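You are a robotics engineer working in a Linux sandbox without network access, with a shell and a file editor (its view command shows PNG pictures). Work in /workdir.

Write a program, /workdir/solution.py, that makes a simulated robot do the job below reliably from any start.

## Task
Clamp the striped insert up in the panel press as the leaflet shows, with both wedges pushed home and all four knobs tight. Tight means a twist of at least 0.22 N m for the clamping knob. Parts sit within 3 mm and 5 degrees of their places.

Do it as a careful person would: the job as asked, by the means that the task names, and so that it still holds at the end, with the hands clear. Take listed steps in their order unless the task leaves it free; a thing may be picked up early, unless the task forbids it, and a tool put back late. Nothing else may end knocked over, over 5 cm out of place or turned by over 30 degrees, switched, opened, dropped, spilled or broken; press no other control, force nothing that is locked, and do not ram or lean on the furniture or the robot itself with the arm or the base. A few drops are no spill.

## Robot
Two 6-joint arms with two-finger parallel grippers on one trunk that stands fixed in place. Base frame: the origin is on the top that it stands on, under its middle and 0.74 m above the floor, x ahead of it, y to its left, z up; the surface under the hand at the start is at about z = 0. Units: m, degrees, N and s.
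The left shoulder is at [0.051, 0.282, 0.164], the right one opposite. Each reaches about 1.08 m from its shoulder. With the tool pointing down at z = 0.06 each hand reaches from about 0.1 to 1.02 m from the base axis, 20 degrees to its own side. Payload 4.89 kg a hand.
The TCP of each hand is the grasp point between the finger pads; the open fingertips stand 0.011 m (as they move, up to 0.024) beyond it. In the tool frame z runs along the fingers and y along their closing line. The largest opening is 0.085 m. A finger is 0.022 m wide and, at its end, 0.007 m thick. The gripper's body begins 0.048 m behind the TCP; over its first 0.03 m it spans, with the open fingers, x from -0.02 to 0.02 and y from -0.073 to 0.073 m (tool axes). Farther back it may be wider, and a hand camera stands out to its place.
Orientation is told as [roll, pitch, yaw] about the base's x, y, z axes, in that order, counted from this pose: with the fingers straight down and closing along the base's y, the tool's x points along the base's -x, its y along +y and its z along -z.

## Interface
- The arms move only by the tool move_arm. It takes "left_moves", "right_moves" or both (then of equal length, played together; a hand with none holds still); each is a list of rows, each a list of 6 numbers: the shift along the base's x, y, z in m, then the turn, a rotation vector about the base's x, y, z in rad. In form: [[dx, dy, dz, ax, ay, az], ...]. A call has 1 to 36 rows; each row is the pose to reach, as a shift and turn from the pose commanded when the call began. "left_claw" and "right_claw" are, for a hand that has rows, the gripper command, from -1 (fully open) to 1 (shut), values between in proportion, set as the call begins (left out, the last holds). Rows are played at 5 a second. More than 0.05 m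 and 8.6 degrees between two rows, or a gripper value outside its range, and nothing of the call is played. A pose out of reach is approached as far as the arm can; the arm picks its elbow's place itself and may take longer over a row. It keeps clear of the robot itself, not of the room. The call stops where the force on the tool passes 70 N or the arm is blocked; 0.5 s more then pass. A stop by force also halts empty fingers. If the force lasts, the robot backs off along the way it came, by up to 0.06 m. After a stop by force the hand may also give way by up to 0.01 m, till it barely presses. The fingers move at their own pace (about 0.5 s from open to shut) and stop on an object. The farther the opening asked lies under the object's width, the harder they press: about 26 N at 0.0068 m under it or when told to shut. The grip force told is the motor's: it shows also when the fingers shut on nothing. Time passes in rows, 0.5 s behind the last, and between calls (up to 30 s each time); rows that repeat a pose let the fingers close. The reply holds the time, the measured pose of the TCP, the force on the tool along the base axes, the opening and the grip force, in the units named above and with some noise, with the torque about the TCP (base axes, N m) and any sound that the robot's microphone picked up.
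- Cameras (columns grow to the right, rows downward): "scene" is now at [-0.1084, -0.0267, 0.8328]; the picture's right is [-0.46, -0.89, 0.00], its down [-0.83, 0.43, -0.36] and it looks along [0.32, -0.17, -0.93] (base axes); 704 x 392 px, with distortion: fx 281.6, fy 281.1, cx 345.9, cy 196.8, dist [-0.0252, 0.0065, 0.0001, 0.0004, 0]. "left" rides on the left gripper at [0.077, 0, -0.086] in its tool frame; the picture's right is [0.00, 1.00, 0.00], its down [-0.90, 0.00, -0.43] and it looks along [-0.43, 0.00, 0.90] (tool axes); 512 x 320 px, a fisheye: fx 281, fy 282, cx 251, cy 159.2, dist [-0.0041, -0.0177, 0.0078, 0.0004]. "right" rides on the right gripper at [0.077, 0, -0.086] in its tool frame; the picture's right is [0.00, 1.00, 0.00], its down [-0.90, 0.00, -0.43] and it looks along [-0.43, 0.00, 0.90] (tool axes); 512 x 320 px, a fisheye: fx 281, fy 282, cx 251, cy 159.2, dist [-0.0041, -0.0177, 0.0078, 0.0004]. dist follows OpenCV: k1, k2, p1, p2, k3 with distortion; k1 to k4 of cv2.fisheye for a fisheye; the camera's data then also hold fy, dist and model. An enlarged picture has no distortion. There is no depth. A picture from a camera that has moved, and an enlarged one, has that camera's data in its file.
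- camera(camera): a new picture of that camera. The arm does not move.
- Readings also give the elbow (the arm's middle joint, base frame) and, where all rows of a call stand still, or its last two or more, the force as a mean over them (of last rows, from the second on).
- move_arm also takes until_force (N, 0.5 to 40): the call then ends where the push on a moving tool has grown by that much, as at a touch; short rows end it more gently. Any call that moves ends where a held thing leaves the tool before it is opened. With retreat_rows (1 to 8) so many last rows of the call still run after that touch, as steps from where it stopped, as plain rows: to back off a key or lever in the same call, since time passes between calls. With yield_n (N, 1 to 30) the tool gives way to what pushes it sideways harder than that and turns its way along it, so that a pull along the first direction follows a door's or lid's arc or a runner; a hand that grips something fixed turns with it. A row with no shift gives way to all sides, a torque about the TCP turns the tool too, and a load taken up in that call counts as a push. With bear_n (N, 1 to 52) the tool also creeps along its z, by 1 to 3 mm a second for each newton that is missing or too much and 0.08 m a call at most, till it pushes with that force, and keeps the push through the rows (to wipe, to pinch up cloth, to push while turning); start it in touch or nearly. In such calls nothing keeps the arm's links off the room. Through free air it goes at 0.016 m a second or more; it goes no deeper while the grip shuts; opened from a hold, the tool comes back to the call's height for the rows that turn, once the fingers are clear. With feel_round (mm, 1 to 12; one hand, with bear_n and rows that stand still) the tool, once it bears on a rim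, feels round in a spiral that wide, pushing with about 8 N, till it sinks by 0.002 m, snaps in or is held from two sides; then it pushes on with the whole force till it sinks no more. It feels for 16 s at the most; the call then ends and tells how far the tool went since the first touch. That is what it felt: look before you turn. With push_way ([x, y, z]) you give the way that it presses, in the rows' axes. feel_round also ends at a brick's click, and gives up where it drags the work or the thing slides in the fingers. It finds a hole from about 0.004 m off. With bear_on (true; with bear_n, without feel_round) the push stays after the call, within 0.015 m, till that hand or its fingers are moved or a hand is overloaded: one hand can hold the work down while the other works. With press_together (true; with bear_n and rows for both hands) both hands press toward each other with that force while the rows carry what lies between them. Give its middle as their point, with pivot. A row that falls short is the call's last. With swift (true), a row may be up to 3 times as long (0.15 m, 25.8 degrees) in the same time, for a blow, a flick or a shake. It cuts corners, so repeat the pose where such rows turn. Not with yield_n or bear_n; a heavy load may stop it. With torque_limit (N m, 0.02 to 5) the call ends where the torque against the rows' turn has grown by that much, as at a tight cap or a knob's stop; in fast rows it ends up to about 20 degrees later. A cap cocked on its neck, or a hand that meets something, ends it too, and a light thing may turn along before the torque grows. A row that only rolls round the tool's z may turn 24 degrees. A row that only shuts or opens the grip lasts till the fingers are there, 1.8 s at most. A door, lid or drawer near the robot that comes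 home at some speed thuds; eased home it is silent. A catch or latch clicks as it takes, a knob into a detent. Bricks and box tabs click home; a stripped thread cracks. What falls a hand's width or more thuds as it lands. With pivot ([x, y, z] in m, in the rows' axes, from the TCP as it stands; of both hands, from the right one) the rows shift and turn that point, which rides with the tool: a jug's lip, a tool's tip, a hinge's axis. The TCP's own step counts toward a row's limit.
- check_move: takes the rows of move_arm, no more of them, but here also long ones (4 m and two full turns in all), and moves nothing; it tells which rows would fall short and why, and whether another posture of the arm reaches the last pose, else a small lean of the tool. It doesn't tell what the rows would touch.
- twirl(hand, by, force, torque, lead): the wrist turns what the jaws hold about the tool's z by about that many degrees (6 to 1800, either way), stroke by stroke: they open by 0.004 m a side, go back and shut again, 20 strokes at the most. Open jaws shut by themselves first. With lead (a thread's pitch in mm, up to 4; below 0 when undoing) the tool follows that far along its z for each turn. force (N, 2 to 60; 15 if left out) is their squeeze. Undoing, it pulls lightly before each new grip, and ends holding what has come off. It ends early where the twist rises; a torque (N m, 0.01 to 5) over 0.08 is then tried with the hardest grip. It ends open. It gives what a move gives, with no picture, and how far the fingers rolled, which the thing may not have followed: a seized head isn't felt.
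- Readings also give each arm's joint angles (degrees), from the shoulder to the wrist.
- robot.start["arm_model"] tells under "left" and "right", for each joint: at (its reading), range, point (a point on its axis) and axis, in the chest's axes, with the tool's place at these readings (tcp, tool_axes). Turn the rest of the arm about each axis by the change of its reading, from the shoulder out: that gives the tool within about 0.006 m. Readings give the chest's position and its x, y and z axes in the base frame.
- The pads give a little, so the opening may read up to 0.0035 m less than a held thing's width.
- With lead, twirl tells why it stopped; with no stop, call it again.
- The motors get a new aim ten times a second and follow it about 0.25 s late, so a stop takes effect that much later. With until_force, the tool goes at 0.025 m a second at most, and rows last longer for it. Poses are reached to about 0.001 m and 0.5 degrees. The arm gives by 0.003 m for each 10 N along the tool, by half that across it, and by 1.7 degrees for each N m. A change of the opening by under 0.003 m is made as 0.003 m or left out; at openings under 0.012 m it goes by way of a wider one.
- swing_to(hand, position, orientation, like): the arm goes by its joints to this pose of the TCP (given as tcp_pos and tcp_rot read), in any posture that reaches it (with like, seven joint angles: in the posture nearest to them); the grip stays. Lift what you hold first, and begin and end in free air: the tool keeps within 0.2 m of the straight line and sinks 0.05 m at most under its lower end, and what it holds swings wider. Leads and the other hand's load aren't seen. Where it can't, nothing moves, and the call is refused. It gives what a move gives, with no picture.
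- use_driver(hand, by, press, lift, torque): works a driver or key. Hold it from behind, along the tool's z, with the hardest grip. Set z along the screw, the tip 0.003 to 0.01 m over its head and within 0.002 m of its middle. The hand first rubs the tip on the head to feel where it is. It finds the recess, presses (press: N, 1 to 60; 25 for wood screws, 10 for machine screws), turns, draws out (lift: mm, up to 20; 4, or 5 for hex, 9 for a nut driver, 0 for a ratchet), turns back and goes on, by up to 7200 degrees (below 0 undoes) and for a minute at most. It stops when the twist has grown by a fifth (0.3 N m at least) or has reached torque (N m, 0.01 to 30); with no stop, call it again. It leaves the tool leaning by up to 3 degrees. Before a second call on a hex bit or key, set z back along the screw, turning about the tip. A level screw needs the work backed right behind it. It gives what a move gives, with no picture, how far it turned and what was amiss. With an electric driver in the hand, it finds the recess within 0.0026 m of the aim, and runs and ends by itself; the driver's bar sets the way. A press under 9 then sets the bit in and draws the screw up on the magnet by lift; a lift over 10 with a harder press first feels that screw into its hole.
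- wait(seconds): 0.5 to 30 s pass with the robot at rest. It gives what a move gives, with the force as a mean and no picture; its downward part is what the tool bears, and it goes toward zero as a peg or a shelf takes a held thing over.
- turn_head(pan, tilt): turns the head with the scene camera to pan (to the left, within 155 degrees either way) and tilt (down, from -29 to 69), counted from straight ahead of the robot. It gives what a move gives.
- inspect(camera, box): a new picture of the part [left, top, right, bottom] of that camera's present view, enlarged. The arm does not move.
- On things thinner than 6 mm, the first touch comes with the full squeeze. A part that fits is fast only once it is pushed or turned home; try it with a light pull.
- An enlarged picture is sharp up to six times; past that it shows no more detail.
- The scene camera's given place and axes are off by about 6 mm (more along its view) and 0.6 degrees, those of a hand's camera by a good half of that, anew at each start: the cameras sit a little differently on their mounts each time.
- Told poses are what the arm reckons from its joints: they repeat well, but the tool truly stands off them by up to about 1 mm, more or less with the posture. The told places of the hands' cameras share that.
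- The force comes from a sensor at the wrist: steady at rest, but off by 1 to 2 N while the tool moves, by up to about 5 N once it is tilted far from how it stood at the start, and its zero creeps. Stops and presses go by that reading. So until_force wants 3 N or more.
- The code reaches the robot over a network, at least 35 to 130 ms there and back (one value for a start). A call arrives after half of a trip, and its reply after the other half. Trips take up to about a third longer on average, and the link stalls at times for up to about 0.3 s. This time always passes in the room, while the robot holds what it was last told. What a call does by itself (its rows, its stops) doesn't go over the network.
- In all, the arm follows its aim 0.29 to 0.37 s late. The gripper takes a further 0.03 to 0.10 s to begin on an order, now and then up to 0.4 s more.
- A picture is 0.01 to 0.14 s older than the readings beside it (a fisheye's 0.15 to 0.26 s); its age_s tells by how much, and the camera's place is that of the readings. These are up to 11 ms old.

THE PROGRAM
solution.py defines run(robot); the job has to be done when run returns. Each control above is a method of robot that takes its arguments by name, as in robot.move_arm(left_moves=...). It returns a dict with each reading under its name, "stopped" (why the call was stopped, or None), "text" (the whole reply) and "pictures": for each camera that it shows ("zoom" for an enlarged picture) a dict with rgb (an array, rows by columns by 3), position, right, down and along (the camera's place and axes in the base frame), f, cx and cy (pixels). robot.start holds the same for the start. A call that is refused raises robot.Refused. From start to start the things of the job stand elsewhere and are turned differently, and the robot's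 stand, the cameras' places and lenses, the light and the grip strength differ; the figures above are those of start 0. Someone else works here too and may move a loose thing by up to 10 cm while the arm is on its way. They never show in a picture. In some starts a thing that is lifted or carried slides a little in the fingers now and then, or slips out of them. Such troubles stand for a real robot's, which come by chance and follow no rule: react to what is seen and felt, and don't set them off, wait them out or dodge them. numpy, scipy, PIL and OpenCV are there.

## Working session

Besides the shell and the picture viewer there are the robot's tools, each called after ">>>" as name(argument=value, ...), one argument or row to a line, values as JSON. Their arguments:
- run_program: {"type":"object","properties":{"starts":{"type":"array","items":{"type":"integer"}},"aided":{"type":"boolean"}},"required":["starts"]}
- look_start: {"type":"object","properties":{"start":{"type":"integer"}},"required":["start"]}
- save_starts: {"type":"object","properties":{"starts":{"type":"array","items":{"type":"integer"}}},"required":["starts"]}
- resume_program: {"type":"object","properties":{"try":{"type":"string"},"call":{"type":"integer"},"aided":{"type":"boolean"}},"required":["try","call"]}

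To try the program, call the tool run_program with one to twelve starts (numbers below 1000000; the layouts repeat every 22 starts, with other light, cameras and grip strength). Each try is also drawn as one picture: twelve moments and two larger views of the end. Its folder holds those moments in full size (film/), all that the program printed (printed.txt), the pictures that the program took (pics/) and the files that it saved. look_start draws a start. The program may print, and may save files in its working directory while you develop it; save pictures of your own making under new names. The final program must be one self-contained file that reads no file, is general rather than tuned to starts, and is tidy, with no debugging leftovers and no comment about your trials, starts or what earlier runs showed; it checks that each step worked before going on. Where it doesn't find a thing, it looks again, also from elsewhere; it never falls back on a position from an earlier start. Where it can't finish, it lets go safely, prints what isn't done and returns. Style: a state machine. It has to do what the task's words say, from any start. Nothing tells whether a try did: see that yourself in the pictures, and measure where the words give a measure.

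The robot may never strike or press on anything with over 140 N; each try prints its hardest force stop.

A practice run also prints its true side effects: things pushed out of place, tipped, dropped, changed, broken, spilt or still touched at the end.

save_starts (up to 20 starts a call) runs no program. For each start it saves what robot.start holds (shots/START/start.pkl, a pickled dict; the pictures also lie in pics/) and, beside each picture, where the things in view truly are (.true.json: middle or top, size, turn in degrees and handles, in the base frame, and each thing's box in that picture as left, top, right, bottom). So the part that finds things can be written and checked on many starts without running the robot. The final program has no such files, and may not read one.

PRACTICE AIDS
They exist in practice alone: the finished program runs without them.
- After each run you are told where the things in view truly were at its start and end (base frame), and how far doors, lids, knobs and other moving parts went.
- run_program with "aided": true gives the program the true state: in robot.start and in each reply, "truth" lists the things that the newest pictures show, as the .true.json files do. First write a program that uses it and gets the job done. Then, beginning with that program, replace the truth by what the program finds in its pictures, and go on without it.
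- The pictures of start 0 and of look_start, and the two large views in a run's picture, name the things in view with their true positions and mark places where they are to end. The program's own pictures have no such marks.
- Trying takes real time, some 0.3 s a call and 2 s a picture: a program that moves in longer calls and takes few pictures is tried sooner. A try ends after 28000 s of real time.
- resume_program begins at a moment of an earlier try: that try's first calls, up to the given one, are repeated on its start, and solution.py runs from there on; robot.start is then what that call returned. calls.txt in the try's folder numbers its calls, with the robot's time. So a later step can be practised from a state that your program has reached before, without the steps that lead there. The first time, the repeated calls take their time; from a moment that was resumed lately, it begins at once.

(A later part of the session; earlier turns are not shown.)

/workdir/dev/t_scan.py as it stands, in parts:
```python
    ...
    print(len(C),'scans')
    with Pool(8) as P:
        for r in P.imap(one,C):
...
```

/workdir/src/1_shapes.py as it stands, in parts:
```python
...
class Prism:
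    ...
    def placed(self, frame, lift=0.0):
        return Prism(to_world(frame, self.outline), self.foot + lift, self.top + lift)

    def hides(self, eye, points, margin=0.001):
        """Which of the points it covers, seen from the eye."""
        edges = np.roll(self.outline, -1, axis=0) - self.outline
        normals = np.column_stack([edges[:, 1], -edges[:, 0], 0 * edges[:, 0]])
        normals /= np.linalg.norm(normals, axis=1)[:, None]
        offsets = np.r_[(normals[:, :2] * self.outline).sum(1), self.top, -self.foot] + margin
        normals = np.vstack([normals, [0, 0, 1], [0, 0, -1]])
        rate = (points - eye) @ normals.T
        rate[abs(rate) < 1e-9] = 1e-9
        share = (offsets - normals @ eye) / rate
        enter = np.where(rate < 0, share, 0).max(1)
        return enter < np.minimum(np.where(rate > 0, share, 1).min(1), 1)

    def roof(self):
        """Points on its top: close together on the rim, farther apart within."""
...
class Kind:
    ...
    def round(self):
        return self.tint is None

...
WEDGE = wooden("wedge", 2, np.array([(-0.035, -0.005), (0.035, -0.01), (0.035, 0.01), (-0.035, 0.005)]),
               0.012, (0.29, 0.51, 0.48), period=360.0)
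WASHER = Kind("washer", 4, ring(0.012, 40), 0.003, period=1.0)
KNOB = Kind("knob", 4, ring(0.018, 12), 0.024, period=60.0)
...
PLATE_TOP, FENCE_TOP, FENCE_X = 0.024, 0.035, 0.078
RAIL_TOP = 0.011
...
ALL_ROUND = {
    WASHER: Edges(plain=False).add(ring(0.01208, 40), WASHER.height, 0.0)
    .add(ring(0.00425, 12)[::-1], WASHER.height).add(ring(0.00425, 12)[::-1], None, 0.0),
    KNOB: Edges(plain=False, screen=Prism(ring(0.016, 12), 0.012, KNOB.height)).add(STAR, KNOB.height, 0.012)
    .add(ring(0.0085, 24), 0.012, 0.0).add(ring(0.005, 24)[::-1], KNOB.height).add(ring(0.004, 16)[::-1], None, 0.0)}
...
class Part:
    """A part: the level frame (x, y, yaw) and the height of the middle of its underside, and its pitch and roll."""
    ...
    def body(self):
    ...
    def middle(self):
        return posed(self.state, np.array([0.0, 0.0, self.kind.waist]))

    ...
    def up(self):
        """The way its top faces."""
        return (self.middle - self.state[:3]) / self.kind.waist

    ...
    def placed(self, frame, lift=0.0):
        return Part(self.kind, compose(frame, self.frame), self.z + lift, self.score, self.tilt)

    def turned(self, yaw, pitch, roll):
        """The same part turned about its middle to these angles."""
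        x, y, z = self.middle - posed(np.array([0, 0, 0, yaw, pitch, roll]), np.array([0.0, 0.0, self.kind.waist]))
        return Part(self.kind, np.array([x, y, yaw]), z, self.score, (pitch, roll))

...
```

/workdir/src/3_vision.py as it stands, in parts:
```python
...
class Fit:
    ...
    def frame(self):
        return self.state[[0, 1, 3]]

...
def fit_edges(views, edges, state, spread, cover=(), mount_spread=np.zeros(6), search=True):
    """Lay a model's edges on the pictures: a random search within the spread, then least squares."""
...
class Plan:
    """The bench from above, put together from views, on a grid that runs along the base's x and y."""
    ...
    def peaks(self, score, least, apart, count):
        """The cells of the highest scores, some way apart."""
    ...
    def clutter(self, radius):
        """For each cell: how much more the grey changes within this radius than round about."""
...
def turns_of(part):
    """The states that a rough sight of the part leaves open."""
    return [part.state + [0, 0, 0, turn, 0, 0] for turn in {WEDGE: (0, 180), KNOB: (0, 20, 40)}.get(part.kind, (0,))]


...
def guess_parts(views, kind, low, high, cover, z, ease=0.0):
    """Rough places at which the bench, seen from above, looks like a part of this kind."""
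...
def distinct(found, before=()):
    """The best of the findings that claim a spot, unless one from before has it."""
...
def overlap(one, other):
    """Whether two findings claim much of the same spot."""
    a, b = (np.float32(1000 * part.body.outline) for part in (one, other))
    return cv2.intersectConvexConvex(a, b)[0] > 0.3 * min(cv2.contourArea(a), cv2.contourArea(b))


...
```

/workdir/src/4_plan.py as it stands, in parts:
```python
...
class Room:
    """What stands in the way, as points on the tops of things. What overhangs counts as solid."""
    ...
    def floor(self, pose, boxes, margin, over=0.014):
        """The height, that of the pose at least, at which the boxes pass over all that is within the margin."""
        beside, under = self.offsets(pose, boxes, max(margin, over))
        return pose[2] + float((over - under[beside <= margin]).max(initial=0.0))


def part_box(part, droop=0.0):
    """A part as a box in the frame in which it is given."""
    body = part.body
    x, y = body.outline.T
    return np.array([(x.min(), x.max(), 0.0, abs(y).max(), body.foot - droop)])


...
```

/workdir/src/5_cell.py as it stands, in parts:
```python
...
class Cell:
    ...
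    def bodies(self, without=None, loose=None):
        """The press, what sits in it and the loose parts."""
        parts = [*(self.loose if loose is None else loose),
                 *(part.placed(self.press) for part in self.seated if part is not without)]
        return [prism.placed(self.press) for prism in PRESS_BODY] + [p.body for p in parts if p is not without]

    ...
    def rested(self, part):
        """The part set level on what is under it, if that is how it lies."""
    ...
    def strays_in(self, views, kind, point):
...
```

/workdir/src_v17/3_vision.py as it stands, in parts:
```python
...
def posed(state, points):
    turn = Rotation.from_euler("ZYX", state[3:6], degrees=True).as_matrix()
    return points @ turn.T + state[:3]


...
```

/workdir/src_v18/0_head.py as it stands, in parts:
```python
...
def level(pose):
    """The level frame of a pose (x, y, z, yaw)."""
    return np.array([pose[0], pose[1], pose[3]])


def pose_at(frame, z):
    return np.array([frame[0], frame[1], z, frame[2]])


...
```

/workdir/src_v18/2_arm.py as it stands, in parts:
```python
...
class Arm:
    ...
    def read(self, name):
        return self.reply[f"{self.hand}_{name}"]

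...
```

```bash
cd /workdir && cat > dev/ed.py <<'E'
def sub(path, old, new, count=1):
    path='/workdir/src/'+path; s=open(path).read()
    assert s.count(old)>=1, (path, old)
    open(path,'w').write(s.replace(old,new,count))
def between(path, a, b, new):
    path='/workdir/src/'+path; s=open(path).read(); i=s.index(a); j=s.index(b,i) if b else len(s)
    open(path,'w').write(s[:i]+new+s[j:])
E
PYTHONPATH=dev python3 - <<'E'
from ed import *
p='3_vision.py'
between(p,'def turns_of(part):','def guess_parts','''def turns_of(part):
    """The states that a rough sight of the part leaves open."""
    turn = Rotation.from_euler("ZYX", part.state[3:], degrees=True)
    spins = [Rotation.from_euler("z", spin, degrees=True) for spin in {WEDGE: (0, 180), KNOB: (0, 20, -20)}.get(part.kind, (0,))]
    return [np.r_[part.state[:3], (turn * spin).as_euler("ZYX", degrees=True).round(6)] for spin in spins]


def refine(views, part, cover=(), slack=0.003):
    """The part as its edges place it. One that lies level keeps its height and stays level."""
    turn = {WASHER: 6.0 * part.tumbled, KNOB: 12.0, WEDGE: 4.0}.get(part.kind, 1.5)
    lift, tilt = (slack / 2, 8.0 if part.kind.round else 2.0) if any(part.tilt) else (0.0, 0.0)
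    fits = [fit_edges(views, part.edges, state, [slack, slack, lift, turn, tilt, tilt], cover) for state in turns_of(part)]
    return max(fits, key=lambda fit: fit.support).part(part.kind)


''')
between(p,'def find_strays','def end_guesses','''def guess_clutter(views, kind, low, high, cover):
    """Rough places, at any height, at which a round part may lie any way up."""
    guesses = []
    for z in (0.014, 0.028, 0.042, 0.056, 0.074):
        plans = [Plan([view], low, high, 0.001, z, cover) for view in views]
        score = np.mean([plan.clutter(kind.length / 2) for plan in plans], axis=0)
        guesses += [Part(kind, np.array([*plans[0].xy[cell], 0.0]), z - kind.waist, score[cell])
                    for cell in plans[0].peaks(score, 0.28, 0.025, 3)]
    return distinct(guesses)[:4]


def tumbles_of(guess):
    """The ways in which a part may lie there other than on its underside."""
    ways = {KNOB: [(0, 180), *itertools.product(range(0, 360, 30), (53, 90))],
            WASHER: itertools.product(range(0, 180, 30), (90,)),
            WEDGE: itertools.product((0, 180), (60, -60, 90))}.get(guess.kind, [(0, 90)])
    return [guess.turned(guess.frame[2] + yaw, 0.0, roll) for yaw, roll in ways]


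def fit_stray(views, guesses, cover):
    """The best fit, free in height and tilt, that comes of these guesses at one part."""
    kind = guesses[0].kind
    turn, pitch, roll = {WASHER: (12, 20, 20), KNOB: (12, 10, 10), WEDGE: (6, 10, 8)}.get(kind, (2, 6, 7))
    fits = [fit_edges(views, guess.edges, guess.state, [0.003, 0.003, 0.006, turn, pitch, roll], cover) for guess in guesses]
    found = [fit.part(kind) for fit in sorted(fits, key=lambda fit: -fit.support)[:3] if fit.support > 0.35]
    found = [fit_edges(views, part.edges, state, [0.002, 0.002, 0.003, turn / 2, pitch / 2, roll], cover).part(kind)
             for part in found for state in turns_of(part)]
    return sorted(found, key=lambda part: -part.score)[:1]


def find_strays(views, kind, low, high, cover):
    """The parts of this kind at any height and any way up, from views that are some way apart."""
    eye, found = views[0].eye, []

    def unexplained(guess):
        beyond = (eye + 1.3 * (guess.middle - eye))[None]
        return not any(part.score > 0.85 and part.body.hides(eye, beyond, 0.003)[0] for part in found)

    guesses = [guess for z in (0.0, 0.012, PLATE_TOP, 0.038, 0.058)
               for guess in guess_parts(views[:1], kind, low, high, cover, z, ease=0.2)]
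    guesses.sort(key=lambda guess: -guess.score)
    for guess in filter(unexplained, guesses[:16]):
        found += fit_stray(views, [guess, guess.turned(guess.frame[2] + 180, 0.0, 0.0)][:1 + (kind is WEDGE)], cover)
    for guess in filter(unexplained, guess_clutter(views, kind, low, high, cover) if kind.round else guesses[:6]):
        found += fit_stray(views, tumbles_of(guess), cover)
    return [part for part in found if part.score > 0.7 and part.body.foot > -0.007]


''')
p='5_cell.py'
between(p,'    def rested(self, part):','    def scan','''    def rested(self, part, views, cover):
        """The part set level on what is under it, if the views bear that out."""
        flat = Part(part.kind, np.array([*part.middle[:2], part.frame[2]]))
        under = Room(np.vstack([self.fixed, *(prism.roof() for prism in self.bodies(loose=[]))]))
        footprint = part_box(Part(part.kind, np.zeros(3))) * 0.7
        under = under.between(0.0, part.body.foot + 0.006)
        flat.z = round(under.floor(pose_at(flat.frame, 0.0), footprint, 0.001, 0.0), 4)
        if abs(part.middle[2] - flat.middle[2]) > 0.006:
            return part
        flat = refine(views, flat, cover, 0.002)
        return flat if flat.score > max(0.7, part.score - (0.15 if part.up[2] > 0.995 else 0.06)) else part

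''')
between(p,'    def strays_in',None,'''    def strays_in(self, views, kind, point):
        reach, cover = 0.12 + kind.length / 2, self.bodies(loose=[]) + self.shades
        seated = [part.placed(self.press) for part in self.seated if part.kind is kind]
        found = [part for part in find_strays(views, kind, point[:2] - reach, point[:2] + reach, cover)
                 if not any(overlap(part, other) and part.z < other.z + 0.01 for other in seated)]
        return [self.rested(part, views, cover) for part in distinct(found)]


''')
E
sed -i 's/with Pool(8)/with Pool(2)/' dev/t_scan.py
(time OMP_NUM_THREADS=1 python3 dev/t_scan.py '018_start*' '.' 660 824 736 855 873 788 366 434 727 404 421 425 72 304 386 556) 2>&1 | tail -30
```

```text
15 scans
018_start1:72 maple stave 7s MISS ([0.299, -0.217, 0.029], -105.0, 15, [0.0, 0.059]) 0.0065 | EXTRA [  0.298  -0.211   0.027  76.49  -15.954   3.595] 0.78
018_start1:556 washer 12s ok tilt 35 -> [35.  0.] s0.95 e0.5 | EXTRA [ 0.485  0.019  0.026 76.562 24.056 58.465] 0.83 | EXTRA [ 0.396 -0.034  0.036 90.759  0.468 76.738] 0.83
018_start1:660 washer 15s MISS ([0.509, 0.182, 0.011], -121.0, 90, [-0.005, 0.028]) 0.1224 | EXTRA [  0.575   0.284   0.014  74.568 -11.053  74.881] 0.73
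018_start1:824 washer 16s ok tilt 90 -> [ 0. 92.] s0.84 e0.8 | EXTRA [  0.58    0.262   0.006 140.36  -14.185  50.015] 0.83 | EXTRA [ 0.533  0.026  0.044 -1.346 60.247 11.04 ] 0.78 | EXTRA [ 0.578  0.076  0.055 -1.108 54.124 11.952] 0.71
018_start13:304 wedge 18s ok tilt 161 -> [-16.  -8.] s0.88 e3.1
018_start13:386 wedge 1s ok tilt 28 -> [28.  0.] s0.99 e1.4
018_start13:736 knob 19s ok tilt 180 -> [  -1. -179.] s0.92 e0.7
018_start13:855 knob 23s ok tilt 90 -> [-9. 89.] s0.84 e0.7 | EXTRA [   0.275   -0.11     0.023 -117.721   23.546   55.976] 0.92
018_start13:873 knob 26s ok tilt 90 -> [-16.  90.] s0.73 e1.9
018_start15:788 knob 19s ok tilt 50 -> [-31.  43.] s0.89 e1.2
018_start18:404 wedge 15s ok tilt 10 -> [ -2. -18.] s1.00 e1.1 | EXTRA [ 0.35   0.089  0.017 -0.143  3.793 99.238] 0.71
018_start18:727 caul 10s ok tilt 90 -> [-0. 88.] s0.96 e3.0
018_start19:366 wedge 10s ok tilt 63 -> [ 30. -59.] s1.00 e1.0
018_start19:425 wedge 21s ok tilt 63 -> [ 30. -60.] s1.00 e0.9
018_start19:434 wedge 2s ok tilt 63 -> [ 21. -57.] s0.86 e0.5

real	1m53.190s
user	3m31.724s
sys	0m3.557s
```

```bash
cd /workdir && PYTHONPATH=dev python3 - <<'E'
from ed import *
p='1_shapes.py'
between(p,'    def hides(self','        rate = (points - eye)','''    def faces(self):
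        """The outward normals of its faces, and how far out each lies."""
        edges = np.roll(self.outline, -1, axis=0) - self.outline
        normals = np.column_stack([edges[:, 1], -edges[:, 0], 0 * edges[:, 0]])
        normals /= np.linalg.norm(normals, axis=1)[:, None]
        offsets = np.r_[(normals[:, :2] * self.outline).sum(1), self.top, -self.foot]
        return np.vstack([normals, [0, 0, 1], [0, 0, -1]]), offsets

    def depth(self, points):
        """How far within it the deepest of the points is; below 0 if all are outside."""
        normals, offsets = self.faces()
        return (offsets - points @ normals.T).min(1).max()

    def hides(self, eye, points, margin=0.001):
        """Which of the points it covers, seen from the eye."""
        normals, offsets = self.faces()
''')
sub(p,"share = (offsets - normals @ eye) / rate","share = (offsets + margin - normals @ eye) / rate")
p='3_vision.py'
between(p,'def fit_stray','def end_guesses','''def fit_stray(views, guesses, cover):
    """The fits, free in height and tilt, that come of these guesses at one part; best first."""
    kind = guesses[0].kind
    turn, pitch, roll = {WASHER: (12, 20, 20), KNOB: (12, 10, 10), WEDGE: (6, 10, 8)}.get(kind, (2, 6, 7))
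    fits = [fit_edges(views, guess.edges, guess.state, [0.003, 0.003, 0.006, turn, pitch, roll], cover)
            for guess in guesses]
    found = [fit.part(kind) for fit in sorted(fits, key=lambda fit: -fit.support)[:4] if fit.support > 0.35]
    found = [fit_edges(views, part.edges, state, [0.002, 0.002, 0.003, turn / 2, pitch / 2, roll], cover).part(kind)
             for part in found for state in turns_of(part)]
    return sorted((part for part in found if part.score > 0.7), key=lambda part: -part.score)


def find_strays(views, kind, low, high, cover, possible):
    """The parts of this kind at any height and any way up that is possible, from views that are some way apart."""
    eye, found = views[0].eye, []

    def unexplained(guess):
        beyond = (eye + 1.3 * (guess.middle - eye))[None]
        return not any(part.score > 0.85 and part.body.hides(eye, beyond, 0.003)[0] for part in found)

    def try_out(guesses):
        found.extend([part for part in fit_stray(views, guesses, cover) if possible(part)][:1])

    guesses = [guess for z in (0.0, 0.012, PLATE_TOP, 0.038, 0.058)
               for guess in guess_parts(views[:1], kind, low, high, cover, z, ease=0.2)]
    guesses.sort(key=lambda guess: -guess.score)
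    for guess in filter(unexplained, guesses[:16]):
        try_out([guess.turned(state[3], 0.0, 0.0) for state in turns_of(guess)])
    for guess in filter(unexplained, guess_clutter(views, kind, low, high, cover) if kind.round else guesses[:6]):
        try_out(tumbles_of(guess))
    return found


''')
p='5_cell.py'
between(p,'    def strays_in',None,'''    def possible(self, part):
        """Whether a part can lie like this: neither in the air nor within something."""
        points = posed(part.state, ALL_ROUND.get(part.kind, part.kind.edges).points)
        others = [other for other in self.loose if other.kind is not part.kind]
        sunk = max(-points[:, 2].min(), *(prism.depth(points) for prism in self.bodies(loose=[])))
        borne = points[:, 2].min() < RAIL_TOP + 0.005 or max(p.depth(points) for p in self.bodies(loose=others)) > -0.005
        return sunk < 0.0048 and borne

    def strays_in(self, views, kind, point):
        reach = 0.12 + kind.length / 2
        cover = self.bodies(loose=[part for part in self.loose if part.kind is not kind]) + self.shades
        seated = [part.placed(self.press) for part in self.seated if part.kind is kind]
        found = [part for part in find_strays(views, kind, point[:2] - reach, point[:2] + reach, cover, self.possible)
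                 if not any(overlap(part, other) and part.z < other.z + 0.01 for other in seated)]
        return [self.rested(part, views, cover) for part in distinct(found)]


''')
E
(OMP_NUM_THREADS=1 python3 dev/t_scan.py '018_start*' > /tmp/scan_all.txt 2>&1 &) ; sleep 1; echo started
```

```text
started
```

```bash
cd /workdir && wc -l src/*.py && cat /tmp/scan_all.txt | tail -60
```

```text
   69 src/0_head.py
  256 src/1_shapes.py
  193 src/2_arm.py
  486 src/3_vision.py
  190 src/4_plan.py
  335 src/5_cell.py
  506 src/6_job.py
 2035 total
152 scans
```

```bash
cd /workdir && cat src/0_head.py src/1_shapes.py
```

```text
"""Load the panel press as its leaflet shows and clamp it up."""
import copy
import itertools
import math
from dataclasses import dataclass, field

import cv2
import numpy as np
from scipy import ndimage
from scipy.spatial.transform import Rotation

HANDS = ("left", "right")


class Trouble(Exception):
    """A step did not go as it should."""


def wrap(angle, period=360.0):
    return (angle + period / 2) % period - period / 2


def turn_z(yaw):
    c, s = math.cos(math.radians(yaw)), math.sin(math.radians(yaw))
    return np.array([[c, -s, 0.0], [s, c, 0.0], [0.0, 0.0, 1.0]])


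def to_world(frame, points):
    """Points of a level frame (x, y, yaw), 2-D or 3-D, in the base frame."""
    points = np.asarray(points, float)
    n = points.shape[-1]
    return points @ turn_z(frame[2])[:n, :n].T + np.array([frame[0], frame[1], 0.0])[:n]


def to_local(frame, points):
    points = np.asarray(points, float)
    n = points.shape[-1]
    return (points - np.array([frame[0], frame[1], 0.0])[:n]) @ turn_z(frame[2])[:n, :n]


def compose(frame, inner):
    """A level frame that is given within another one, in the base frame."""
    return np.array([*to_world(frame, inner[:2]), frame[2] + inner[2]])


def relative(frame, other):
    """A level frame as seen from another one."""
    return np.array([*to_local(frame, other[:2]), wrap(other[2] - frame[2])])


def inverse(frame):
    return relative(frame, np.zeros(3))


def level(pose):
    """The level frame of a pose (x, y, z, yaw)."""
    return np.array([pose[0], pose[1], pose[3]])


def pose_at(frame, z):
    return np.array([frame[0], frame[1], z, frame[2]])


def posed(state, points):
    """Points of a body at x, y, z, yaw, pitch and roll."""
    turn = Rotation.from_euler("ZYX", state[3:6], degrees=True).as_matrix()
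    return points @ turn.T + state[:3]


# ---------------------------------------------------------------- shapes

def box(x0, x1, y0, y1):
    return np.array([(x0, y0), (x1, y0), (x1, y1), (x0, y1)], float)


def ring(radius, count, centre=(0.0, 0.0)):
    angles = np.arange(count) * 2 * np.pi / count
    return np.column_stack([np.cos(angles), np.sin(angles)]) * np.reshape(radius, (-1, 1)) + centre


def mirrored(outline):
    return (outline * [1, -1])[::-1]


def along_outline(outline, spacing):
    """Points on a counter-clockwise outline, and the outward normal at each."""
    points, normals = [], []
    for a, b in zip(outline, np.roll(outline, -1, axis=0)):
        length = np.linalg.norm(b - a)
        count = max(1, round(length / spacing))
        points.append(a + np.outer((np.arange(count) + 0.5) / count, b - a))
        normals.append(np.tile([(b - a)[1] / length, (a - b)[0] / length], (count, 1)))
    return np.vstack(points), np.vstack(normals)


@dataclass
class Prism:
    """An upright convex body."""
    outline: np.ndarray
    foot: float
    top: float

    def placed(self, frame, lift=0.0):
        return Prism(to_world(frame, self.outline), self.foot + lift, self.top + lift)

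    def faces(self):
        """The outward normals of its faces, and how far out each lies."""
        edges = np.roll(self.outline, -1, axis=0) - self.outline
        normals = np.column_stack([edges[:, 1], -edges[:, 0], 0 * edges[:, 0]])
        normals /= np.linalg.norm(normals, axis=1)[:, None]
        offsets = np.r_[(normals[:, :2] * self.outline).sum(1), self.top, -self.foot]
        return np.vstack([normals, [0, 0, 1], [0, 0, -1]]), offsets

    def depth(self, points):
        """How far within it the deepest of the points is; below 0 if all are outside."""
        normals, offsets = self.faces()
        return (offsets - points @ normals.T).min(1).max()

    def hides(self, eye, points, margin=0.001):
        """Which of the points it covers, seen from the eye."""
        normals, offsets = self.faces()
        rate = (points - eye) @ normals.T
        rate[abs(rate) < 1e-9] = 1e-9
        share = (offsets + margin - normals @ eye) / rate
        enter = np.where(rate < 0, share, 0).max(1)
        return enter < np.minimum(np.where(rate > 0, share, 1).min(1), 1)

    def roof(self):
        """Points on its top: close together on the rim, farther apart within."""
        middle = self.outline.mean(0)
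        rim = along_outline(self.outline, 0.002)[0]
        count = math.ceil(np.linalg.norm(rim - middle, axis=1).min() / 0.007)
        rings = [middle + (rim[::3] - middle) * share for share in np.arange(count) / count]
        return np.insert(np.vstack([self.outline, rim, *rings]), 2, self.top, axis=1)


class Edges:
    """Points on the edges of a model, with level normals that point out of the material.

    A solid edge is a mere crease where both of its faces show. A plain model has one colour throughout.
    The screen is a body of the model that may hide its other edges.
    """

    def __init__(self, plain=True, screen=None):
        self.plain, self.screen = plain, screen
        self.points, self.normals = np.zeros((0, 3)), np.zeros((0, 3))
        self.lower, self.solid = np.zeros(0, bool), np.zeros(0, bool)

    def add(self, outline, top, foot=None, spacing=0.005):
        points, normals = along_outline(outline, spacing)
        for z, lower in ((top, False), (foot, True)):
            if z is not None:
                self.points = np.vstack([self.points, np.insert(points, 2, z, axis=1)])
                self.normals = np.vstack([self.normals, np.insert(normals, 2, 0.0, axis=1)])
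                self.lower = np.r_[self.lower, np.full(len(points), lower)]
                self.solid = np.r_[self.solid, np.full(len(points), None not in (top, foot))]
        return self

    def keep(self, which):
        self.points, self.normals = self.points[which], self.normals[which]
        self.lower, self.solid = self.lower[which], self.solid[which]


@dataclass(eq=False)
class Kind:
    """A kind of part. Its frame lies in the middle of its underside, x along its length."""
    name: str
    count: int
    outline: np.ndarray
    height: float
    tint: tuple = None
    period: float = 180.0
    edges: Edges = field(default_factory=Edges)

    @property
    def round(self):
        return self.tint is None

    @property
    def waist(self):
        """The height of its middle; of a knob, that of its head's."""
        return self.height - 0.006 if self is KNOB else self.height / 2

    @property
    def length(self):
        return float(np.ptp(self.outline[:, 0]))

    @property
    def width(self):
        return float(np.ptp(self.outline[:, 1]))


def wooden(name, count, outline, height, tint, period=180.0):
    """tint: log ratios of red to green, green to blue and green to the bench's green."""
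    spacing = 0.002 if period == 360 else 0.003
    return Kind(name, count, outline, height, tint, period, Edges().add(outline, height, 0.0, spacing))


MAPLE = wooden("maple stave", 2, box(-0.085, 0.085, -0.017, 0.017), 0.014, (0.14, 0.23, 0.72))
PADAUK = wooden("padauk stave", 1, box(-0.085, 0.085, -0.017, 0.017), 0.014, (0.78, 0.25, -0.20))
WALNUT = wooden("walnut strip", 2, box(-0.085, 0.085, -0.007, 0.007), 0.014, (0.31, 0.20, -0.19))
BAR = wooden("pressure bar", 1, box(-0.085, 0.085, -0.010, 0.010), 0.012, (-0.42, -0.34, 0.14))
CAUL = wooden("caul", 2, box(-0.119, 0.119, -0.012, 0.012), 0.020, (0.28, 0.49, 0.55))
WEDGE = wooden("wedge", 2, np.array([(-0.035, -0.005), (0.035, -0.01), (0.035, 0.01), (-0.035, 0.005)]),
               0.012, (0.29, 0.51, 0.48), period=360.0)
WASHER = Kind("washer", 4, ring(0.012, 40), 0.003, period=1.0)
KNOB = Kind("knob", 4, ring(0.018, 12), 0.024, period=60.0)
KINDS = (MAPLE, PADAUK, WALNUT, BAR, CAUL, WEDGE, WASHER, KNOB)

STUD_X, STUD_Y, STUD_TOP = 0.104, 0.060, 0.0685
PLATE_TOP, FENCE_TOP, FENCE_X = 0.024, 0.035, 0.078
RAIL_TOP = 0.011
STAR = ring(0.0168 + 0.0015 * np.cos(np.arange(48) * np.pi / 4), 48)

for _x in (-STUD_X, STUD_X):
    CAUL.edges.add(ring(0.005, 16, (_x, 0.0))[::-1], CAUL.height)
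WASHER.edges.add(ring(0.01208, 40), WASHER.height).add(ring(0.00425, 24)[::-1], WASHER.height)
KNOB.edges.add(STAR, KNOB.height).add(ring(0.005, 48)[::-1], KNOB.height)
ALL_ROUND = {
    WASHER: Edges(plain=False).add(ring(0.01208, 40), WASHER.height, 0.0)
    .add(ring(0.00425, 12)[::-1], WASHER.height).add(ring(0.00425, 12)[::-1], None, 0.0),
    KNOB: Edges(plain=False, screen=Prism(ring(0.016, 12), 0.012, KNOB.height)).add(STAR, KNOB.height, 0.012)
    .add(ring(0.0085, 24), 0.012, 0.0).add(ring(0.005, 24)[::-1], KNOB.height).add(ring(0.004, 16)[::-1], None, 0.0)}

# The press. Its frame lies on the bench amid the four studs, x towards the back fence.
PLATE = box(-0.122, 0.124, -0.114, 0.114)
SIDE_FENCE = box(-0.066, 0.092, 0.086, 0.097)
BLOCK = np.array([(-0.118, 0.041), (-0.0837, 0.041), (-0.091, 0.092), (-0.118, 0.092)])
STUDS = [(x, y) for x in (STUD_X, -STUD_X) for y in (STUD_Y, -STUD_Y)]
PRESS_BODY = [Prism(PLATE, 0.0, PLATE_TOP),
              Prism(box(FENCE_X, 0.092, -0.097, 0.097), PLATE_TOP, FENCE_TOP),
              *(Prism(o, PLATE_TOP, FENCE_TOP) for o in (SIDE_FENCE, mirrored(SIDE_FENCE))),
              *(Prism(o, PLATE_TOP, 0.036) for o in (BLOCK, mirrored(BLOCK))),
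              *(Prism(ring(0.0042, 8, stud), PLATE_TOP, STUD_TOP) for stud in STUDS)]
PRESS_EDGES = Edges(plain=False).add(PLATE, PLATE_TOP).add(
    np.array([(-0.066, -0.097), (0.092, -0.097), (0.092, 0.097), (-0.066, 0.097),
              (-0.066, 0.086), (FENCE_X, 0.086), (FENCE_X, -0.086), (-0.066, -0.086)]),
    FENCE_TOP, PLATE_TOP, 0.004)
for _outline in (BLOCK, mirrored(BLOCK)):
    PRESS_EDGES.add(_outline, 0.036, PLATE_TOP, 0.003)
for _stud in STUDS:
    PRESS_EDGES.add(ring(0.0031, 12, _stud), STUD_TOP)

# The leaflet: an A3 card that leans back from its foot.
LEAFLET_WIDTH = 0.42
LEAFLET_SHADE = Prism(box(0.0, 0.6, -LEAFLET_WIDTH / 2, LEAFLET_WIDTH / 2), 0.0, 0.03)
LEAFLET_POINTS = np.array([(0.16 * share, y, 0.25 * share) for share in np.linspace(0, 1, 50)
                           for y in np.linspace(-LEAFLET_WIDTH / 2, LEAFLET_WIDTH / 2, 60)])

# The robot's camera post: its round foot, its bracket and its column.
POST = [Prism(ring(0.052, 12), 0.0, 0.02), Prism(box(-0.12, 0.073, -0.027, 0.027), 0.068, 0.107),
        Prism(box(-0.15, 0.038, -0.025, 0.025), 0.0, 0.6)]

# The wall and the window's sill and frame on it, counted from the bench's back edge behind the press.
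WALL = [Prism(box(0.0, 0.01, -0.9, 0.9), 0.0, 1.0), Prism(box(-0.068, 0.0, 0.21, 0.9), 0.17, 0.225),
        Prism(box(-0.04, -0.03, 0.21, 0.9), 0.2, 1.0)]


@dataclass(eq=False)
class Part:
    """A part: the level frame (x, y, yaw) and the height of the middle of its underside, and its pitch and roll."""
    kind: Kind
    frame: np.ndarray
    z: float = 0.0
    score: float = 0.0
    tilt: tuple = (0.0, 0.0)

    @property
    def body(self):
        kind = self.kind
        outline = ring(kind.length / 2, 12) if kind.round else kind.outline
        if not any(self.tilt):
            return Prism(outline, 0.0, kind.height).placed(self.frame, self.z)
        layers = [(outline, kind.height), (outline, 0.0)]
        if kind is KNOB:
            layers[1:] = [(outline, 0.012), (outline / 2, 0.0)]
        corners = posed(self.state, np.vstack([np.insert(layer, 2, z, axis=1) for layer, z in layers]))
        hull = cv2.convexHull(np.rint(1e4 * corners[:, :2]).astype(np.int32))[:, 0] / 1e4
        return Prism(hull, corners[:, 2].min(), corners[:, 2].max())

    @property
    def state(self):
        return np.array([self.frame[0], self.frame[1], self.z, self.frame[2], *self.tilt])

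    @property
    def middle(self):
        return posed(self.state, np.array([0.0, 0.0, self.kind.waist]))

    @property
    def up(self):
        """The way its top faces."""
        return (self.middle - self.state[:3]) / self.kind.waist

    @property
    def tumbled(self):
        """Whether it would not come to rest on its underside."""
        return self.up[2] < (0.85 if self.kind is KNOB else 0.7)

    @property
    def edges(self):
        return ALL_ROUND.get(self.kind, self.kind.edges) if self.tumbled else self.kind.edges

    @property
    def astray(self):
        """Whether it lies on something other than the bench or the rail."""
        return any(self.tilt) or self.z > RAIL_TOP + 0.001

    def placed(self, frame, lift=0.0):
        return Part(self.kind, compose(frame, self.frame), self.z + lift, self.score, self.tilt)

    def turned(self, yaw, pitch, roll):
        """The same part turned about its middle to these angles."""
        x, y, z = self.middle - posed(np.array([0, 0, 0, yaw, pitch, roll]), np.array([0.0, 0.0, self.kind.waist]))
        return Part(self.kind, np.array([x, y, yaw]), z, self.score, (pitch, roll))

    def span(self, x):
        """The width that fingers meet at this place along it."""
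        if self.tumbled and not self.kind.round:
            return self.kind.height
        return 0.015 + (x + 0.008) / 7 if self.kind is WEDGE else self.kind.width

    def distance(self, point):
        return float(np.hypot(self.frame[0] - point[0], self.frame[1] - point[1]))
```

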